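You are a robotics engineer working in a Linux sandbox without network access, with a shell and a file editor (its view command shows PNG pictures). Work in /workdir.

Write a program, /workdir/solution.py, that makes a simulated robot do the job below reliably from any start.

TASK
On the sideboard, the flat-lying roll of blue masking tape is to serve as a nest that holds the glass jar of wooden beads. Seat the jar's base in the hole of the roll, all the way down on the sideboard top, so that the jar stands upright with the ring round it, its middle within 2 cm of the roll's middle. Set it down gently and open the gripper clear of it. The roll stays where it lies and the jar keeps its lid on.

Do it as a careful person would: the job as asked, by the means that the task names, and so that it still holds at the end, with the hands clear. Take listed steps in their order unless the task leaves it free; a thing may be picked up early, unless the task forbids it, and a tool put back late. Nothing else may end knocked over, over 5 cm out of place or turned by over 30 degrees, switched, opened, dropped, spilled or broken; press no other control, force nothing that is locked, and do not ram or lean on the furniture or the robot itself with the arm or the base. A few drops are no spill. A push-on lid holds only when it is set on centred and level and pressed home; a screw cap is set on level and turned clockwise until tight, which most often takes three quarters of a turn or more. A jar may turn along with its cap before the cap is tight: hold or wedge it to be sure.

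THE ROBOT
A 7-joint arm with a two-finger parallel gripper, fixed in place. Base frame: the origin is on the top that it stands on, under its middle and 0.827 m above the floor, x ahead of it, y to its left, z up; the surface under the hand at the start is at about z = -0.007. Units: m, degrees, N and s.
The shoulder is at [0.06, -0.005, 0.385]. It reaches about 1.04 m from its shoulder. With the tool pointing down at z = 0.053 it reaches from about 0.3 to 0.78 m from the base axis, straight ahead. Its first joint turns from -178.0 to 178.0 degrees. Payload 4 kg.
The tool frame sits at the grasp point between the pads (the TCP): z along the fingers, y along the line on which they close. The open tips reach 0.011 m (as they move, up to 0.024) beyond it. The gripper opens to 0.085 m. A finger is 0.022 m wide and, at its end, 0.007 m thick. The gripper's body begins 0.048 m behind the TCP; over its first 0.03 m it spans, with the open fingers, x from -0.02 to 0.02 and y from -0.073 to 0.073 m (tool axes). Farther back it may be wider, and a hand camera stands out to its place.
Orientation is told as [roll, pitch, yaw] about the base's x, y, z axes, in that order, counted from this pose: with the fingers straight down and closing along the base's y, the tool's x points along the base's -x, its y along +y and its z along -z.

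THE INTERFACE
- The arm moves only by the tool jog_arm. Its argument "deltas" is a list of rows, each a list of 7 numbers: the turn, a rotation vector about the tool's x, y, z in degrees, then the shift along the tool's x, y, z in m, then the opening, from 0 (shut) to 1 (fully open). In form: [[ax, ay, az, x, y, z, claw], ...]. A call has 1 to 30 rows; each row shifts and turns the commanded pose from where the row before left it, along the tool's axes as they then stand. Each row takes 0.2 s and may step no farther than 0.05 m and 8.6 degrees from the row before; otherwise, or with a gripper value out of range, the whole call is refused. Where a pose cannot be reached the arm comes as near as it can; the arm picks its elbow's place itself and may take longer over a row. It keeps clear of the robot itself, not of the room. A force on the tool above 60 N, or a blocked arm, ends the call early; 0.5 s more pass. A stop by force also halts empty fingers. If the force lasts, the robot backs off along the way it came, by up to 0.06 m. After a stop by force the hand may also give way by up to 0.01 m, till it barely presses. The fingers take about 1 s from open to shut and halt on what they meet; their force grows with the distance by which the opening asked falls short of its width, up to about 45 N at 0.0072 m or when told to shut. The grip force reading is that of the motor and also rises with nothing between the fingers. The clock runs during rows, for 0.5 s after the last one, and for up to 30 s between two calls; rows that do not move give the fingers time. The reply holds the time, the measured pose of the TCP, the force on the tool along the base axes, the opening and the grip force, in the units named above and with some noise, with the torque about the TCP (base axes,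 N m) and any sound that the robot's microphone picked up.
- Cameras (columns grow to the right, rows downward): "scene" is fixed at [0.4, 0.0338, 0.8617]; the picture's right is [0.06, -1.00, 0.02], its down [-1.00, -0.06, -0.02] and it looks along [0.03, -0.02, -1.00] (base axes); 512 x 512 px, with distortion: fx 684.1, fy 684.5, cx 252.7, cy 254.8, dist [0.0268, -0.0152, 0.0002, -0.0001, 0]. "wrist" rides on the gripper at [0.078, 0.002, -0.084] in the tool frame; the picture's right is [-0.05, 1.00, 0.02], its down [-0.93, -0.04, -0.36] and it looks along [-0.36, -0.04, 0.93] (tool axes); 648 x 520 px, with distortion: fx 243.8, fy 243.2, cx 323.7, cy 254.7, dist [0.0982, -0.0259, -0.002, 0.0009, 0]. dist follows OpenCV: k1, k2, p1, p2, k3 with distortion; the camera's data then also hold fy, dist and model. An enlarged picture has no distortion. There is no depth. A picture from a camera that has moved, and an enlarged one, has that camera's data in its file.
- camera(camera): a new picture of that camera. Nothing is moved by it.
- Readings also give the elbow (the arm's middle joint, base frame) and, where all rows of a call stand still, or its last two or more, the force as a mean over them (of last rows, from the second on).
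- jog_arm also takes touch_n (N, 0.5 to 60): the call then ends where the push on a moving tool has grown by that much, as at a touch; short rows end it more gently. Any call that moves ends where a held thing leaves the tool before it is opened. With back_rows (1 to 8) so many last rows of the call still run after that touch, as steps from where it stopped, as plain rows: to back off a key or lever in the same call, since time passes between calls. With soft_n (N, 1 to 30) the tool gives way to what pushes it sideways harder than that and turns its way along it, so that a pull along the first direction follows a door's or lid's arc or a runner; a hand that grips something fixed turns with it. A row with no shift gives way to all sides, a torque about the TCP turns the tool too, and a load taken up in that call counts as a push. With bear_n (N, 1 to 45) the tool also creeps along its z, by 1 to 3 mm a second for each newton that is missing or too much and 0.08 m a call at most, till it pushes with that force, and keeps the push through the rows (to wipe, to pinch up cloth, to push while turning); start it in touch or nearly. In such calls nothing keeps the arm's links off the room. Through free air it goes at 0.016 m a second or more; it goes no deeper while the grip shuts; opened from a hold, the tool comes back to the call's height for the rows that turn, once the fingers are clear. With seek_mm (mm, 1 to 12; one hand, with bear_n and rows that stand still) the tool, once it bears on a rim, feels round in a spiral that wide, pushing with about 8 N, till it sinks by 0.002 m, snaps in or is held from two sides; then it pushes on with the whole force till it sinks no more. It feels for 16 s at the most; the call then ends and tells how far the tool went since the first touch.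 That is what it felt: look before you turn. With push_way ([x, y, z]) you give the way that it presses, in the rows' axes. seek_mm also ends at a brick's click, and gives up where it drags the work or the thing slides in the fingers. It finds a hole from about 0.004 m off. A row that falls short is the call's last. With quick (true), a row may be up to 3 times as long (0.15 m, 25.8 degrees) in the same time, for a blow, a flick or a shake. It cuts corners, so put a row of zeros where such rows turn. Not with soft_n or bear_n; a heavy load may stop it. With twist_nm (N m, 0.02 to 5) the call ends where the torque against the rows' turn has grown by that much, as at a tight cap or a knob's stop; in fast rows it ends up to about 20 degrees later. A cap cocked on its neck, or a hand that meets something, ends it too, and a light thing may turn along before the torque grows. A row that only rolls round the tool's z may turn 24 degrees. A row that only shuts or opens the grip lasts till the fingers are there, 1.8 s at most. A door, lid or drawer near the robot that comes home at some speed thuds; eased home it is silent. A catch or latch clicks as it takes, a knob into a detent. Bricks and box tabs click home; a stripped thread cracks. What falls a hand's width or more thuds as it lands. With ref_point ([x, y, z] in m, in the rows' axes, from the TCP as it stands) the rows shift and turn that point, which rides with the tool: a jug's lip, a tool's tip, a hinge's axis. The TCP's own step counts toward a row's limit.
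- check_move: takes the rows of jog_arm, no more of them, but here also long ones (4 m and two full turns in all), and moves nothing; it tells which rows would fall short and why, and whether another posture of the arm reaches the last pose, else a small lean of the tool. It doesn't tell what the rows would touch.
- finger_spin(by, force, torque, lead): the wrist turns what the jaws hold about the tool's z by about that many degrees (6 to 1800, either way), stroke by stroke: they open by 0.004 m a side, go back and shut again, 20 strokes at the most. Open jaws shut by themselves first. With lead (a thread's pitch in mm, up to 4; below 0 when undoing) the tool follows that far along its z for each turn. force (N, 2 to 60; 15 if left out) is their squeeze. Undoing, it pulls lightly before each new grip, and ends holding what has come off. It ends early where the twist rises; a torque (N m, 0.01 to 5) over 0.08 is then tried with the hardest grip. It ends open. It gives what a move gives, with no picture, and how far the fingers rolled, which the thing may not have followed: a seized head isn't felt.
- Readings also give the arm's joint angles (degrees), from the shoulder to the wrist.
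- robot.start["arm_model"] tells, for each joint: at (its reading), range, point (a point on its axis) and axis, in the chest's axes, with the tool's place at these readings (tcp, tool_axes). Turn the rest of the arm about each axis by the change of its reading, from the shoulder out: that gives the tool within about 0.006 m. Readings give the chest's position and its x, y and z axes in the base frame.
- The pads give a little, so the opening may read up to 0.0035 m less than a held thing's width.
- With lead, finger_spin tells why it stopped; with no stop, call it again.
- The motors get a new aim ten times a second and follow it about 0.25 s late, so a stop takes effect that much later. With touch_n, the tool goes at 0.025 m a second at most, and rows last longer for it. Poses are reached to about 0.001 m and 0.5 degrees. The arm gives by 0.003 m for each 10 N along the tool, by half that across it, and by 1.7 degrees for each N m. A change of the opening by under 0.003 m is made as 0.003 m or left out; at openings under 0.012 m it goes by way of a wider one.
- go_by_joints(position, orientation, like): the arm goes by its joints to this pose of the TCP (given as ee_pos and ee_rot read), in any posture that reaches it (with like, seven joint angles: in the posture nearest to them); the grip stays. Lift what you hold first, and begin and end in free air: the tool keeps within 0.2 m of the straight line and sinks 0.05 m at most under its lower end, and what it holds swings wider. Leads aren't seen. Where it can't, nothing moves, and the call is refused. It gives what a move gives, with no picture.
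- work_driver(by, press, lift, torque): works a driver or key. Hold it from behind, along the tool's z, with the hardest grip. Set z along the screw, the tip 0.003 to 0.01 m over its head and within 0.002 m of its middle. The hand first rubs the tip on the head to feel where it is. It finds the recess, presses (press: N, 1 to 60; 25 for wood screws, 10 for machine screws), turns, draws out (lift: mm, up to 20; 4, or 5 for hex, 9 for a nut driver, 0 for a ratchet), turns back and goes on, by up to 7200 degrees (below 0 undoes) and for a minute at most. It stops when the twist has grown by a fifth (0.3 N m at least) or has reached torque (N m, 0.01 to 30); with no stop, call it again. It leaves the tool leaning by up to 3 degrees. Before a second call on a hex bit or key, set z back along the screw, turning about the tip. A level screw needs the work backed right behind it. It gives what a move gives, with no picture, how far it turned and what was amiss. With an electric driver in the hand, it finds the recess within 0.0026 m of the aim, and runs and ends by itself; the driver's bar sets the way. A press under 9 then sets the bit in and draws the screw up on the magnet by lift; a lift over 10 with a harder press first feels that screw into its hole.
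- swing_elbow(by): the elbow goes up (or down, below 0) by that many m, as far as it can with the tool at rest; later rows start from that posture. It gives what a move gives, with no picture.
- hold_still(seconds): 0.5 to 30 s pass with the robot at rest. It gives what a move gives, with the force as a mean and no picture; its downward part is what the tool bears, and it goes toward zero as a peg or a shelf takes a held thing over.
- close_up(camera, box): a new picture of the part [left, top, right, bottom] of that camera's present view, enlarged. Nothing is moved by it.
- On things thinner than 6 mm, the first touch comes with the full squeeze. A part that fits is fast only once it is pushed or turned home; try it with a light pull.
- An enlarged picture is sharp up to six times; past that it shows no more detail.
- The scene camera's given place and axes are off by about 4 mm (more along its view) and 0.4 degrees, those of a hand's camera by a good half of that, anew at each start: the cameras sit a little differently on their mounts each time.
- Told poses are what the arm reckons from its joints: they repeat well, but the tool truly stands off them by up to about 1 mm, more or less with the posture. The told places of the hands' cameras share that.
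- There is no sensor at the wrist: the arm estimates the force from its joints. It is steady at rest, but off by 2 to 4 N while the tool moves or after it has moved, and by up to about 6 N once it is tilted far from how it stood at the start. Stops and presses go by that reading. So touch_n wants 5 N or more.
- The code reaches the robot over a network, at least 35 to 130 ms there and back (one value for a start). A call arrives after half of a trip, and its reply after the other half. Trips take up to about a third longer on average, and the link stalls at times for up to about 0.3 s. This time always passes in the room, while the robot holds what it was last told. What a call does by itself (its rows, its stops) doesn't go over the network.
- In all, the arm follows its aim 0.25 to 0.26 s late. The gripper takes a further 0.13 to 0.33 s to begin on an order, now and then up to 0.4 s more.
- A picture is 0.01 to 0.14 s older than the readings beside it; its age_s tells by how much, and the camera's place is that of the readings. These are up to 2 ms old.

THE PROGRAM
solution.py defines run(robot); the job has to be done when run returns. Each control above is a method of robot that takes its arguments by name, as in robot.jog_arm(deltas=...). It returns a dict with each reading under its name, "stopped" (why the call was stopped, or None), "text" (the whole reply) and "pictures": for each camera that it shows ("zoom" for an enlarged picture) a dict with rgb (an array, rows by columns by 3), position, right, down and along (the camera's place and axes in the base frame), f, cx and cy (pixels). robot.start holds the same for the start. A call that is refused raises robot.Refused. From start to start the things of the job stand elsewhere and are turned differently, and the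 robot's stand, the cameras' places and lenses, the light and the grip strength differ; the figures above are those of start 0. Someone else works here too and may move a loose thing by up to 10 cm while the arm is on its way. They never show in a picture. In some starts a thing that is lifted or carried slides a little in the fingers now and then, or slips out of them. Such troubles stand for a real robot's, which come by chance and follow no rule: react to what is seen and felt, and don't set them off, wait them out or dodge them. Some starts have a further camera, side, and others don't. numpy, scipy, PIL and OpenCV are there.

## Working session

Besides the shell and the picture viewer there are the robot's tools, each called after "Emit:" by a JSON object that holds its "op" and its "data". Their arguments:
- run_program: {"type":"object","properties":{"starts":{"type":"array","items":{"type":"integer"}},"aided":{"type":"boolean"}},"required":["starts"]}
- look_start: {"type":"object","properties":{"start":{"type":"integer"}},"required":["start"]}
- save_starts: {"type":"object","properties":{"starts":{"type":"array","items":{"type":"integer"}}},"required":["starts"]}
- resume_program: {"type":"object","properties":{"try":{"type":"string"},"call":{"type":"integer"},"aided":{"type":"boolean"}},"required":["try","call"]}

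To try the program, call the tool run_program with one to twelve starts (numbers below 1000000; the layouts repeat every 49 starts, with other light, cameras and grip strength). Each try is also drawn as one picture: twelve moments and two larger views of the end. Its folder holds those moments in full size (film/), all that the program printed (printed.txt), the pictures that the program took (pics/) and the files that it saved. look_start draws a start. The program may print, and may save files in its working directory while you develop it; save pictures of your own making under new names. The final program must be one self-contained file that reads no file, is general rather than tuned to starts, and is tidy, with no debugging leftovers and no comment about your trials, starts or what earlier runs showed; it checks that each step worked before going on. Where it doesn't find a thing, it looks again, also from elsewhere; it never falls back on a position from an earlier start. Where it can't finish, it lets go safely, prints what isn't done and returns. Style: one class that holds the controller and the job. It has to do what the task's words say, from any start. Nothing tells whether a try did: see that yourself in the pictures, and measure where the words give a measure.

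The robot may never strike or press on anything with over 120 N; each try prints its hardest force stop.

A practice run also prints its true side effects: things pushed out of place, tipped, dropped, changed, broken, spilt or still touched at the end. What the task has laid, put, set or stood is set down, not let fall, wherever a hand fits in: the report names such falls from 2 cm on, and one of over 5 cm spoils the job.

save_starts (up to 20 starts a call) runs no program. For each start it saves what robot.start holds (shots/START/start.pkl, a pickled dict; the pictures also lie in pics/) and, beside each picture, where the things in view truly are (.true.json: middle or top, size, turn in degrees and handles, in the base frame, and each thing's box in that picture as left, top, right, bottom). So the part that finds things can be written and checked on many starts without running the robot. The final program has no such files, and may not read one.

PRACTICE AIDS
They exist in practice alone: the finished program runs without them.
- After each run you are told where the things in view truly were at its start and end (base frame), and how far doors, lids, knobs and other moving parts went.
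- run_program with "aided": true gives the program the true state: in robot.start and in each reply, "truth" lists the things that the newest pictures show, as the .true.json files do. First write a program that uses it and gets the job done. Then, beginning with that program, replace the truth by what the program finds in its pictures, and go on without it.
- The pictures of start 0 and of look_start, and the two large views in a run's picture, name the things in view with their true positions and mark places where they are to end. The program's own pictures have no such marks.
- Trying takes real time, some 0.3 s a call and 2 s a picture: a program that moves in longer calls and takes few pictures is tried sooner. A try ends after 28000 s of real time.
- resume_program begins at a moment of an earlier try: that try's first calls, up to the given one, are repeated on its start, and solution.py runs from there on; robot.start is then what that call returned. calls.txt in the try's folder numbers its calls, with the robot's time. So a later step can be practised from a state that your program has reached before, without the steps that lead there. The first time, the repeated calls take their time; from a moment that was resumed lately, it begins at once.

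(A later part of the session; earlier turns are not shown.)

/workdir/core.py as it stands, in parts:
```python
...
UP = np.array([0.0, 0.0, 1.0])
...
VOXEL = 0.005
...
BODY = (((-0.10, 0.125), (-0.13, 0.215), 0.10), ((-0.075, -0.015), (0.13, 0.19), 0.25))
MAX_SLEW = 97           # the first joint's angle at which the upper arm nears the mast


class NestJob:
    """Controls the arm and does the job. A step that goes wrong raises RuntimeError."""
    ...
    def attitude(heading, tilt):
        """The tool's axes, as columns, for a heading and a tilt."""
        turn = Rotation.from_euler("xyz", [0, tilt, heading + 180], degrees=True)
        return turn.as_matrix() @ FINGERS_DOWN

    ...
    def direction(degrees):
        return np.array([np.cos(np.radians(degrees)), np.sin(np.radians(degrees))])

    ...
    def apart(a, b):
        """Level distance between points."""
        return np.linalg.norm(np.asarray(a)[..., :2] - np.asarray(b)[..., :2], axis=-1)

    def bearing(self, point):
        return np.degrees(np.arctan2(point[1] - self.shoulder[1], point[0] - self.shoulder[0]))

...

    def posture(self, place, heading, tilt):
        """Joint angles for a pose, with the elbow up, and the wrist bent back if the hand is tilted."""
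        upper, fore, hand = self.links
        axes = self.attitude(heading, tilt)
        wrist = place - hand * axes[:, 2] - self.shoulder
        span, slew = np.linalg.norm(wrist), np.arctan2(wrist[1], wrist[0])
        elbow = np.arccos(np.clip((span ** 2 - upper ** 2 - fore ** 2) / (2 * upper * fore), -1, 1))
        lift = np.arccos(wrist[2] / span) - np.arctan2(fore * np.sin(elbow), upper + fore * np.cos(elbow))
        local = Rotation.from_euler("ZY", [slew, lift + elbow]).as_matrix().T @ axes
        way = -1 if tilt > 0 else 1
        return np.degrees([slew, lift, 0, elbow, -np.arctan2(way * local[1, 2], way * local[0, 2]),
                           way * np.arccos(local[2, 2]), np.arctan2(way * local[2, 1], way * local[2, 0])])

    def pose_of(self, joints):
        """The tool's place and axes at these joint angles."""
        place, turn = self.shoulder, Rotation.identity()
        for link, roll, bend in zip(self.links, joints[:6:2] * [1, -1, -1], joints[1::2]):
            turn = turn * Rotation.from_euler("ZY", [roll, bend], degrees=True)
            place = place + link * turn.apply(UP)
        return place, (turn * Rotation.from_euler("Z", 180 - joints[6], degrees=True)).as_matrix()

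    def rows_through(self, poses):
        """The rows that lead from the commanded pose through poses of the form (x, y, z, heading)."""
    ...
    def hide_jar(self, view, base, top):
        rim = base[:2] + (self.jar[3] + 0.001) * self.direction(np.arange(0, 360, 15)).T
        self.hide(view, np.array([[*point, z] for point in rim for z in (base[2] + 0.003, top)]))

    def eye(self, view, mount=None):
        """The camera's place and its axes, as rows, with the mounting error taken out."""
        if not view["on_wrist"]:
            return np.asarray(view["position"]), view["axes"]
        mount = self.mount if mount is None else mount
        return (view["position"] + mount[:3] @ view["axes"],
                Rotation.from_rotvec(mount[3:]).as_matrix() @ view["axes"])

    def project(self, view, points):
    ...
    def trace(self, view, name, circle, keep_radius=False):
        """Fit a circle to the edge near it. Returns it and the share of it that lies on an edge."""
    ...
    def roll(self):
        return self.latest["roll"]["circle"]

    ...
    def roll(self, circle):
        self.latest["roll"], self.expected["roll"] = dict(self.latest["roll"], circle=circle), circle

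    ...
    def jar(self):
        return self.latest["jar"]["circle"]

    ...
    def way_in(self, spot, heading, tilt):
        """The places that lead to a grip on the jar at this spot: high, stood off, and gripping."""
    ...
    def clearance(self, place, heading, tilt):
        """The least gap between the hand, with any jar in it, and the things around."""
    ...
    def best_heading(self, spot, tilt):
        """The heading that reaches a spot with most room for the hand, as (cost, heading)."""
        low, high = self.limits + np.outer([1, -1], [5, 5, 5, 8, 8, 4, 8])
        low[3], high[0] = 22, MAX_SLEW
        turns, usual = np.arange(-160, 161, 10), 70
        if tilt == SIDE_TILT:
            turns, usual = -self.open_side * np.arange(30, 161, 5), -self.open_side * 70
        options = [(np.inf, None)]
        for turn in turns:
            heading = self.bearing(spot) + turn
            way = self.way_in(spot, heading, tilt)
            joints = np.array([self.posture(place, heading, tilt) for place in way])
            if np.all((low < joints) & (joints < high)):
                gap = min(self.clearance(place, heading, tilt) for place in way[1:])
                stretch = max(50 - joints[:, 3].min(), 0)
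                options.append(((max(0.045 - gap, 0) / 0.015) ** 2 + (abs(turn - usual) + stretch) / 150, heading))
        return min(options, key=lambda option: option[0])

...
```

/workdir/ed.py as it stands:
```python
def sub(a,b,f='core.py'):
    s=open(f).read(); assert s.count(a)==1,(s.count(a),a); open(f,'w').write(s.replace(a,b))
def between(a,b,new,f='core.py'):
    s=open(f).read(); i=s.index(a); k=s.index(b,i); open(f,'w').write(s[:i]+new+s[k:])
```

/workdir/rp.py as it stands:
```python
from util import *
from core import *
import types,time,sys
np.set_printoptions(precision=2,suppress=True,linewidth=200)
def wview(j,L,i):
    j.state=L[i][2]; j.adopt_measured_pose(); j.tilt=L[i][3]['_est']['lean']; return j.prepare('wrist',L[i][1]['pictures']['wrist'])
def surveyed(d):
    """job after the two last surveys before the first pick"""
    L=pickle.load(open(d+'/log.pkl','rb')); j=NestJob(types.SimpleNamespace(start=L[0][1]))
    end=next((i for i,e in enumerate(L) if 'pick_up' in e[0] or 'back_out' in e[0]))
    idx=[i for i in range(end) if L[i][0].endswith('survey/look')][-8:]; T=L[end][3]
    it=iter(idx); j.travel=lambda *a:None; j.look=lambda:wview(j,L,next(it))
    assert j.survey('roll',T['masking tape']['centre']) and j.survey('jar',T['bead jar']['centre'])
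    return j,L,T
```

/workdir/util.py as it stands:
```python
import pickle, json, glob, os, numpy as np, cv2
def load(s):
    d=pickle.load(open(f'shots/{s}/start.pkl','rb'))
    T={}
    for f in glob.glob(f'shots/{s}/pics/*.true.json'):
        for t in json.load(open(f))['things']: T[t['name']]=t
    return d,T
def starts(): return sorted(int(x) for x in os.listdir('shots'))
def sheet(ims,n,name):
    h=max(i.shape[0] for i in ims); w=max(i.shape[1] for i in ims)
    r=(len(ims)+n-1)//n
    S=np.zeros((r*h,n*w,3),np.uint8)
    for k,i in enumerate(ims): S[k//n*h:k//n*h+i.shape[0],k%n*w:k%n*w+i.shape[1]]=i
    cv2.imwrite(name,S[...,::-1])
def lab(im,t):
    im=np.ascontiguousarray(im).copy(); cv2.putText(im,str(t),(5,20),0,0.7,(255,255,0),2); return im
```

Emit:
{"op": "resume_program", "data": {"try": "010_start31", "call": 16, "aided": true}}

```text
start 31: the program ran to its end; ended at 50 s after 13 calls; force stops 0; side effects: none; picture: runs/012_start31/film.png
truly, at the start (base frame, m): bead jar middle [0.097, 0.268, 0.059], turned 38.0 degrees; notions chest top right drawer middle [0.481, 0.342, 0.152], slid to 0.0 (shut 0.0, open 0.115); notions chest middle right drawer middle [0.481, 0.342, 0.089], slid to 0.0 (shut 0.0, open 0.115); notions chest middle [0.527, 0.385, 0.097], turned -41.0 degrees; notions chest top left drawer middle [0.564, 0.436, 0.152], slid to 0.0 (shut 0.0, open 0.115); notions chest bottom right drawer middle [0.481, 0.342, 0.027], slid to 0.0 (shut 0.0, open 0.115); small bowl middle [0.312, 0.223, 0.042], turned -50.0 degrees; notions chest middle left drawer middle [0.564, 0.436, 0.089], slid to 0.0 (shut 0.0, open 0.115); kitchen scale middle [0.311, 0.224, 0.009], turned -140.0 degrees; notions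 chest bottom left drawer middle [0.564, 0.436, 0.027], slid to 0.0 (shut 0.0, open 0.115); masking tape middle [0.37, 0.46, 0.012], turned -42.0 degrees; kitchen scale tare button middle [0.209, 0.256, 0.019], slid to -0.0 (shut 0.0, open 0.002); lid middle [0.097, 0.268, 0.121], turned 38.0 degrees
truly, at the end (base frame, m): bead jar middle [0.097, 0.268, 0.059], turned 38.0 degrees; lid middle [0.097, 0.268, 0.121], turned 38.0 degrees; kitchen scale tare button middle [0.209, 0.256, 0.019], slid to -0.0 (shut 0.0, open 0.002); small bowl middle [0.312, 0.223, 0.042], turned -50.0 degrees; kitchen scale middle [0.311, 0.224, 0.009], turned -140.0 degrees; woven sample cloth middle [0.064, 0.053, 0.0], its own corners [[0.032, 0.253, 0.0], [-0.136, 0.067, 0.0], [0.096, -0.144, 0.0], [0.264, 0.042, 0.0]], 100% lying open; notions chest top right drawer middle [0.481, 0.342, 0.152], slid to 0.0 (shut 0.0, open 0.115); masking tape middle [0.37, 0.46, 0.012], turned -42.0 degrees; notions chest middle right drawer middle [0.481, 0.342, 0.089], slid to 0.0 (shut 0.0, open 0.115)
truly, parts that move: notions chest top right drawer slides from 0 (shut) to 115 (open) mm: 0 at the start, 0 to 0 on the way, 0 at the end; notions chest middle right drawer slides from 0 (shut) to 115 (open) mm: 0 at the start, 0 to 0 on the way, 0 at the end; notions chest top left drawer slides from 0 (shut) to 115 (open) mm: 0 at the start, 0 to 0 on the way, 0 at the end; notions chest bottom right drawer slides from 0 (shut) to 115 (open) mm: 0 at the start, 0 to 0 on the way, 0 at the end; notions chest middle left drawer slides from 0 (shut) to 115 (open) mm: 0 at the start, 0 to 0 on the way, 0 at the end; notions chest bottom left drawer slides from 0 (shut) to 115 (open) mm: 0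 at the start, 0 to 0 on the way, 0 at the end; kitchen scale tare button slides from 0 (shut) to 2 (open) mm: -0 at the start, -0 to -0 on the way, -0 at the end
[ 60.  23.   0. 114.   2.  58.   5.] -> [59.2, 23.0, -0.7, 114.0, 2.2, 58.0, 5.1] [0.1489, 0.1379, 0.7721] None
[ 70.  23.   0. 114.   2.  58.   5.] -> [69.9, 23.1, 0.1, 113.9, 2.1, 58.1, 5.3] [0.122, 0.1531, 0.772] None
[ 77.  23.   0. 114.   2.  58.   5.] -> [74.7, 23.2, -2.9, 113.8, 3.3, 58.1, 3.6] [0.1088, 0.1582, 0.772] None
[ 81.  23.   0. 114.   2.  58.   5.] -> [79.4, 23.2, -2.0, 113.9, 2.9, 58.0, 4.3] [0.0961, 0.162, 0.7719] None
[ 85.  23.   0. 114.   2.  58.   5.] refused it found no way there; nothing moved
[70. 40.  0. 80.  2. 58.  5.] -> [69.4, 40.3, -0.8, 79.5, 2.5, 58.5, 4.7] [0.161, 0.2529, 0.7061] None
[85. 40.  0. 80.  2. 58.  5.] -> [83.8, 40.0, -1.9, 80.1, 3.4, 57.8, 4.2] [0.0941, 0.2678, 0.707] None
[92. 40.  0. 80.  2. 58.  5.] -> [91.0, 40.1, -1.7, 79.9, 3.5, 58.1, 3.9] [0.061, 0.271, 0.707] None
[70. 55.  0. 50.  2. 58.  5.] -> [70.5, 54.9, 1.8, 50.1, -0.1, 57.9, 6.0] [0.1799, 0.3231, 0.6259] None
[92. 55.  0. 50.  2. 58.  5.] -> [91.1, 55.2, -2.4, 49.5, 4.6, 58.5, 3.8] [0.0592, 0.346, 0.6251] None
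[98. 55.  0. 50.  2. 58.  5.] -> [97.4, 54.9, -1.1, 50.2, 3.2, 57.8, 4.7] [0.021, 0.342, 0.6269] None
[ 70.  10.   0. 120.   2.  58.   5.] -> [71.3, 10.0, 2.0, 120.0, 1.5, 58.0, 6.1] [0.0889, 0.068, 0.7992] None
[ 85.  10.   0. 120.   2.  58.   5.] -> [85.8, 10.1, 0.8, 119.9, 2.1, 58.1, 5.1] [0.071, 0.0732, 0.799] None
```

```bash
cd /workdir && cat > e6.py <<'E'
from ed import *
between('    def posture(self, place','    def pose_of','''    def posture(self, place, heading, tilt):
        """Joint angles for a pose. The elbow is up, or swung aside just enough to clear the mast."""
        def ball_joint(turn, way):
            return np.array([np.arctan2(way * turn[1, 2], way * turn[0, 2]), way * np.arccos(turn[2, 2]),
                             np.arctan2(-way * turn[2, 1], -way * turn[2, 0])])

        upper, fore, hand = self.links
        axes = self.attitude(heading, tilt)
        wrist = place - hand * axes[:, 2] - self.shoulder
        span, slew = np.linalg.norm(wrist), np.arctan2(wrist[1], wrist[0])
        bend = np.arccos(np.clip((span ** 2 - upper ** 2 - fore ** 2) / (2 * upper * fore), -1, 1))
        lift = np.arccos(wrist[2] / span) - np.arctan2(fore * np.sin(bend), upper + fore * np.cos(bend))
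        for swing in np.radians(np.arange(0, 41, 5)):
            arm = Rotation.from_rotvec(swing * wrist / span) * Rotation.from_euler("ZY", [slew, lift])
            points = self.shoulder + np.linspace([0 * wrist, wrist], upper * arm.apply(UP), 15)
            if np.all(self.apart(points, MAST) > np.interp(points[..., 2], *MAST_ROOM)):
                break
        forearm = (arm * Rotation.from_euler("Y", bend)).as_matrix()
        return np.degrees([*ball_joint(arm.as_matrix(), np.sign(lift)), bend,
                           *ball_joint(forearm.T @ axes * [-1, -1, 1], -1 if tilt > 0 else 1) * [-1, 1, 1]])

''')
sub('''MAX_SLEW = 97           # the first joint's angle at which the upper arm nears the mast
''','''MAST = (-0.045, 0.16)
MAST_ROOM = ((0.60, 0.75), (0.095, 0.15))   # heights, and how far the arm keeps from the mast there
''')
sub('low[3], high[0] = 22, MAX_SLEW','low[3] = 22')
sub('[5, 5, 5, 8, 8, 4, 8]','[5, 5, 5, 3, 5, 3, 5]')
E
grep -q MAST_ROOM core.py || python e6.py; cat > t10.py <<'E'
from rp import *
allT={}
for d in sorted(glob.glob('runs/0*')):
    if os.path.exists(d+'/log.pkl') and 'start4' in d[-6:]:
        L=pickle.load(open(d+'/log.pkl','rb'))
        if len(L)>12: allT[4]=L[12][3]
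for s in starts():
    d,T=load(s); T=allT.get(s,T)
    if 'masking tape' not in T: continue
    j=NestJob(types.SimpleNamespace(start=d))
    for n,k,f in (('roll','masking tape',1/1.38),('jar','lid',1)):
        sv={'name':n,'circle':np.array([*T[k]['centre'][:2],T[k]['foot_top_z'][1],f*T[k]['size'][0]/2])}; j.latest[n]=sv; j.surveys.append(sv)
    j.table=T['masking tape']['foot_top_z'][0]; solid=[]
    for n in ('notions chest','kitchen scale','small bowl'):
        if n in T:
            t=T[n]; a,b=np.array(t['size'][:2])/2; G=np.array(list(product(np.arange(-a,a,.005),np.arange(-b,b,.005),[0])))
            solid.append(Rotation.from_euler('z',t['yaw'],degrees=True).apply(G)+[*t['centre'][:2],t['foot_top_z'][1]])
    for (x0, x1), (y0, y1), top in BODY: solid.append(list(product(np.arange(x0, x1, VOXEL), np.arange(y0, y1, VOXEL), [top])))
    tops=np.unique(np.round(np.vstack(solid)/VOXEL),axis=0); j.obstacles=cKDTree(VOXEL*np.vstack([tops[tops[:,2]>=k]-k*UP for k in range(0,52,2)]))
    out=f'{s:2d}'; t0=time.time()
    for p in (j.jar,j.roll):
        c,h=j.best_heading(p,72)
        if h is None: out+=' NONE'; continue
        w=j.way_in(p,h,72); q=j.posture(w[1],h,72); assert np.allclose(j.pose_of(q)[0],w[1]) and np.allclose(j.pose_of(q)[1],j.attitude(h,72))
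        out+=f' | {c:.1f} {h-j.bearing(p):.0f} {np.round(q).astype(int)}'
    if s in (0,4,8,17,21,31,32,34) or 'NONE' in out: print(out,round(time.time()-t0,2))
    if s==31:
        for t in range(-120,-181,-10):
            h=j.bearing(j.jar)+t; w=j.way_in(j.jar,h,72); print('   ',t,round(j.clearance(w[2],h,72),3),[np.round(j.posture(p,h,72)).astype(int).tolist() for p in (w[0],w[0]-[0,0,.06],w[2])])
E
python t10.py
```

```text
 0 | 0.4 -35 [ 48  80   0 125 -79 -75 -26] | 0.0 -70 [  57   77    0   87 -120  -79   14] 0.03
 4 | 0.0 -70 [  79   75    0  106 -132  -71   -1] | 0.2 -50 [ 30  85   0  57 -92 -69  41] 0.03
 8 | 0.7 -95 [  87   93    0   34 -130 -107   40] | 0.1 -65 [  76   89    0   47 -108  -82   44] 0.03
17 | 0.0 -70 [  41   76    0   93 -122  -78   10] | 0.0 -70 [  47   80    0   73 -115  -83   26] 0.02
21 | 0.1 -80 [ -27   76    0  102 -143  -74    2] | 0.1 -60 [ -57   86    0   52 -103  -78   43] 0.03
31 | 14.3 -90 [ 113   83  -36   94 -124 -104  -17] | 0.0 -70 [  93   80   -5   74 -112  -86   24] 0.04
    -120 0.011 [[96, 70, -43, 80, -139, -123, -11], [97, 76, -41, 78, -137, -118, -12], [92, 87, -36, 86, -129, -104, -17]]
    -130 0.016 [[93, 70, -38, 74, -144, -123, -9], [92, 77, -40, 72, -140, -121, -12], [92, 85, -27, 81, -139, -101, -11]]
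    -140 0.023 [[93, 69, -27, 68, -151, -122, -4], [92, 76, -30, 66, -147, -120, -7], [93, 83, -18, 76, -149, -99, -6]]
    -150 0.031 [[93, 69, -16, 63, -159, -122, 1], [93, 75, -15, 61, -159, -118, 0], [93, 83, -9, 73, -160, -98, -1]]
    -160 0.038 [[92, 70, -5, 59, -168, -123, 4], [92, 76, -5, 57, -168, -119, 4], [93, 83, 0, 70, -171, -98, 4]]
    -170 0.037 [[88, 70, 0, 57, -175, -125, 4], [88, 77, 0, 55, -175, -121, 4], [87, 84, 0, 68, -175, -100, 2]]
    -180 0.035 [[82, 71, 0, 56, -180, -125, 0], [82, 77, 0, 54, -180, -121, 0], [82, 84, 0, 68, -180, -100, 0]]
32 | 0.0 -70 [  93   81  -23   83 -101  -98   11] | 0.0 -70 [ 92  85 -19  61 -97 -96  31] 0.04
34 | 0.0 -70 [  52   81    0   67 -114  -83   30] | 0.0 -70 [  39   84    0   59 -113  -85   35] 0.03
```

```bash
cd /workdir && cat > t11.py <<'E'
from rp import *
for d in ('runs/009_start10','runs/010_start4','runs/010_start16','runs/010_start8'):
    j,L,T=surveyed(d); tr=np.array([*T['lid']['centre'][:2],T['lid']['foot_top_z'][1],T['lid']['size'][0]/2]); print(d,(j.jar-tr)*1e3,j.mount*1e3)
    idx=[i for i,e in enumerate(L) if e[0]=='pick_up/look'][:5]
    print('   ',*[(np.round((c-j.jar)[[0,1,3]]*1e3,1).tolist(),round(q,2)) for c,q in [j.trace(wview(j,L,i),'jar',j.jar) for i in idx]])
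    v=wview(j,L,idx[4]); tcp,ax=v['tool']; lid=(j.jar[:3]-tcp)@ax; ref=None; z0=tcp[2]-T['bead jar']['centre'][2]
    end=next(i for i,e in enumerate(L) if 'let_go' in e[0]); out=''
    for i in [idx[4]]+[i for i in range(end) if 'check_hold' in L[i][0]][1:12]:
        v=wview(j,L,i); tcp,ax=v['tool']; top=tcp+ax@lid; t0=time.time()
        F=[j.trace(v,'jar',[*(top-s*UP),j.jar[3]],True) for s in np.arange(-.008,.048,.002)]
        k=int(np.argmax([f[1] for f in F])); c,q=F[k]; other=max(f[1] for n,f in enumerate(F) if abs(n-k)>3)
        dd=c[:3]-top
        out+=f" [{(tcp[2]-L[i][3]['bead jar']['centre'][2]-z0)*1e3:.0f}: {-dd[2]*1e3:.0f} f{dd[:2]@j.direction(j.heading)*1e3:.1f} {q:.2f}/{other:.2f}]"
    print('   ',out)
E
python t11.py
```

```text
runs/009_start10 [-0.16 -0.37 -4.39 -0.12] [ 0.75 -0.04 -0.02  0.5   1.17  1.48]
    ([2.3, -2.5, 0.4], 0.94) ([3.1, -3.1, 0.4], 0.87) ([5.3, -6.3, 2.1], 0.55) ([4.8, -5.8, 3.3], 0.55) ([4.8, -6.0, 3.4], 0.58)
     [0: -2 f3.5 0.68/0.24] [-0: -2 f2.1 0.80/0.21] [-0: -2 f4.5 0.60/0.22] [-1: -2 f4.8 0.61/0.26] [-1: -4 f-0.9 0.44/0.22] [-1: -2 f2.5 0.66/0.23] [0: -2 f2.9 0.75/0.28]
runs/010_start4 [ 0.48  0.28 -3.38 -0.11] [ 1.18  1.5   0.81  1.34 -0.28 -1.04]
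    ([0.4, -1.4, 0.3], 0.62) ([0.7, -1.6, 0.1], 0.71) ([2.0, -3.1, 1.4], 0.49) ([2.4, -4.0, 1.4], 0.78) ([2.3, -4.2, 1.4], 0.79)
     [0: -2 f-0.3 0.55/0.20] [1: -0 f5.9 0.53/0.37] [1: -0 f6.5 0.56/0.23] [1: -2 f-0.4 0.59/0.17] [0: -2 f1.4 0.56/0.20] [-0: -2 f0.6 0.66/0.22] [1: -2 f-0.2 0.62/0.19] [1: -2 f-1.0 0.58/0.20] [0: -2 f1.4 0.59/0.20] [0: -2 f0.6 0.62/0.23] [1: -2 f-0.4 0.55/0.22] [-0: -2 f0.9 0.48/0.20]
runs/010_start16 [ 1.08  0.59 -2.6  -0.26] [-1.28  1.3   0.63  1.18  0.55 -0.22]
    ([-0.0, -0.8, 0.1], 0.97) ([-0.1, -1.6, 0.1], 0.9) ([0.5, -4.0, 1.4], 0.72) ([1.0, -4.8, 2.2], 0.76) ([1.4, -4.7, 2.3], 0.77)
     [0: -2 f0.7 0.82/0.21] [0: -2 f0.4 0.82/0.18] [40: 38 f-0.7 0.60/0.28] [40: 38 f-0.6 0.60/0.29]
runs/010_start8 [-0.69  0.42 -1.42 -0.25] [ 0.36 -0.64 -0.34 -0.94 -2.42 -4.02]
    ([0.7, 0.8, 0.1], 0.93) ([0.8, 0.0, 0.3], 0.85) ([3.2, -2.4, 1.3], 0.88) ([2.1, -1.2, 2.0], 0.85) ([2.1, -1.7, 2.0], 0.84)
     [0: -2 f-0.1 0.85/0.21] [-1: -2 f-0.5 0.85/0.21] [37: 36 f-2.4 0.61/0.46] [37: 36 f-2.7 0.58/0.44]
```

```bash
cd /workdir && cat > t11.py <<'E'
from rp import *
def sight(j,v,top,drops):
    c,q=max((j.trace(v,'jar',[*(top-s*UP),j.jar[3]],True) for s in drops),key=lambda f:f[1]); eye=j.eye(v)[0]
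    for _ in range(2):
        c,q=j.trace(v,'jar',c); c=np.append(eye+(c[:3]-eye)*j.jar[3]/c[3],j.jar[3])
    return c[:3],q
def rel(j,d): return f"{d[:2]@j.direction(j.heading)*1e3:.1f},{d[:2]@j.direction(j.heading+90)*1e3:.1f},{d[2]*1e3:.1f}"
ims=[]
for d in ('runs/009_start10','runs/010_start4','runs/010_start16','runs/010_start8'):
    j,L,T=surveyed(d); print(d); j.table=j.roll[2]-.025
    idx=[i for i,e in enumerate(L) if e[0]=='pick_up/look'][:5]; out=''
    for i in idx:
        v=wview(j,L,i); c,q=sight(j,v,j.jar[:3],np.arange(-.008,.008,.002)); out+=f' ({rel(j,c-j.jar[:3])} {q:.2f})'
    print('  ',out)
    tcp,ax=v['tool']; lid=(c-tcp)@ax; z0=tcp[2]-T['bead jar']['centre'][2]
    end=next(i for i,e in enumerate(L) if 'let_go' in e[0]); out=''
    for i in [i for i in range(end) if 'check_hold' in L[i][0]][1:9]:
        v=wview(j,L,i); tcp,ax=v['tool']; top=tcp+ax@lid; c,q=sight(j,v,top,np.arange(-.004,.048,.002))
        out+=f" [{(tcp[2]-L[i][3]['bead jar']['centre'][2]-z0)*1e3:.0f}: {rel(j,c-top)} {q:.2f}]"
    print('  ',out)
    k=max(i for i,e in enumerate(L) if e[0]=='seat/lower/move'); 
    for i in (max(i for i in range(k) if 'check_hold' in L[i][0]),k+1):
        v=wview(j,L,i); J=L[i][3]['bead jar']; base=np.array([*J['centre'][:2],J['foot_top_z'][0]-.003]); j.hide_jar(v,base,base[2]+j.jar_height)
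        c,q=j.trace(v,'roll',j.roll,True); print('   roll',rel(j,(c-j.roll)[:3]),q)
        im=(v['rgb']*(0.6+0.4*v['clear'][...,None])*1.5).clip(0,255).astype(np.uint8)
        for r in (1,1.38):
            for p in j.project(v,np.c_[j.roll[:2]+r*j.roll[3]*j.direction(np.arange(0,360,6)).T,np.full(60,j.roll[2])]): cv2.circle(im,tuple(np.round(p).astype(int)),0,(255,0,0))
        ims.append(cv2.resize(im[290:460,190:440],None,fx=1.8,fy=1.8))
sheet(ims,4,'pics/a.png')
E
python t11.py
```

```text
runs/009_start10
    (1.8,0.7,2.3 0.94) (2.7,1.0,1.7 0.88) (0.8,1.2,2.8 0.64) (1.9,0.8,2.3 0.80) (1.8,0.7,2.4 0.80)
    [-0: 0.2,0.3,-0.4 0.72] [-0: 0.2,0.2,0.2 0.72] [-1: -0.5,-0.1,0.4 0.82] [-1: -0.5,0.2,0.6 0.82] [-1: -0.3,0.3,-0.0 0.90] [0: 0.1,0.0,-0.1 0.78]
   roll 0.0,0.0,0.0 0.0
   roll 0.0,0.0,0.0 0.0
runs/010_start4
    (0.4,-0.6,1.4 0.59) (1.4,-0.4,0.4 0.73) (-0.8,-0.4,1.9 0.55) (2.6,-0.6,1.1 0.77) (2.6,-0.8,1.1 0.77)
    [1: -0.1,0.4,-0.2 0.76] [1: -0.3,-0.5,0.1 0.72] [1: -1.3,-0.7,0.3 0.68] [0: -0.9,0.2,0.8 0.57] [-0: -1.3,-0.6,0.6 0.61] [1: -1.5,-0.9,0.4 0.66] [1: -1.5,-0.6,0.1 0.64] [0: -1.1,-0.4,0.9 0.59]
   roll 0.0,0.0,0.0 0.0
   roll 0.0,0.0,0.0 0.0
runs/010_start16
    (0.3,-0.3,0.9 0.97) (0.9,-0.6,0.6 0.90) (-0.7,-0.9,1.9 0.78) (1.3,-0.7,1.8 0.77) (1.3,-0.2,1.8 0.78)
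    [0: -0.4,-0.0,0.1 0.76] [40: -1.9,0.0,-39.9 0.60] [40: -1.8,0.2,-39.8 0.60]
   roll 0.0,0.0,0.0 0.0
   roll 0.0,0.0,0.0 0.0
runs/010_start8
    (-0.3,1.1,0.4 0.93) (-0.6,0.5,1.3 0.88) (-0.7,0.4,2.2 0.91) (-0.7,0.4,2.1 0.86) (-0.4,0.0,2.1 0.84)
    [-1: -0.3,-0.2,-0.1 0.85] [37: -1.5,-0.3,-38.5 0.67] [37: -1.4,-0.1,-38.8 0.67]
   roll 0.0,0.0,0.0 0.0
   roll -1.1,0.3,0.0 0.14166666666666666
```

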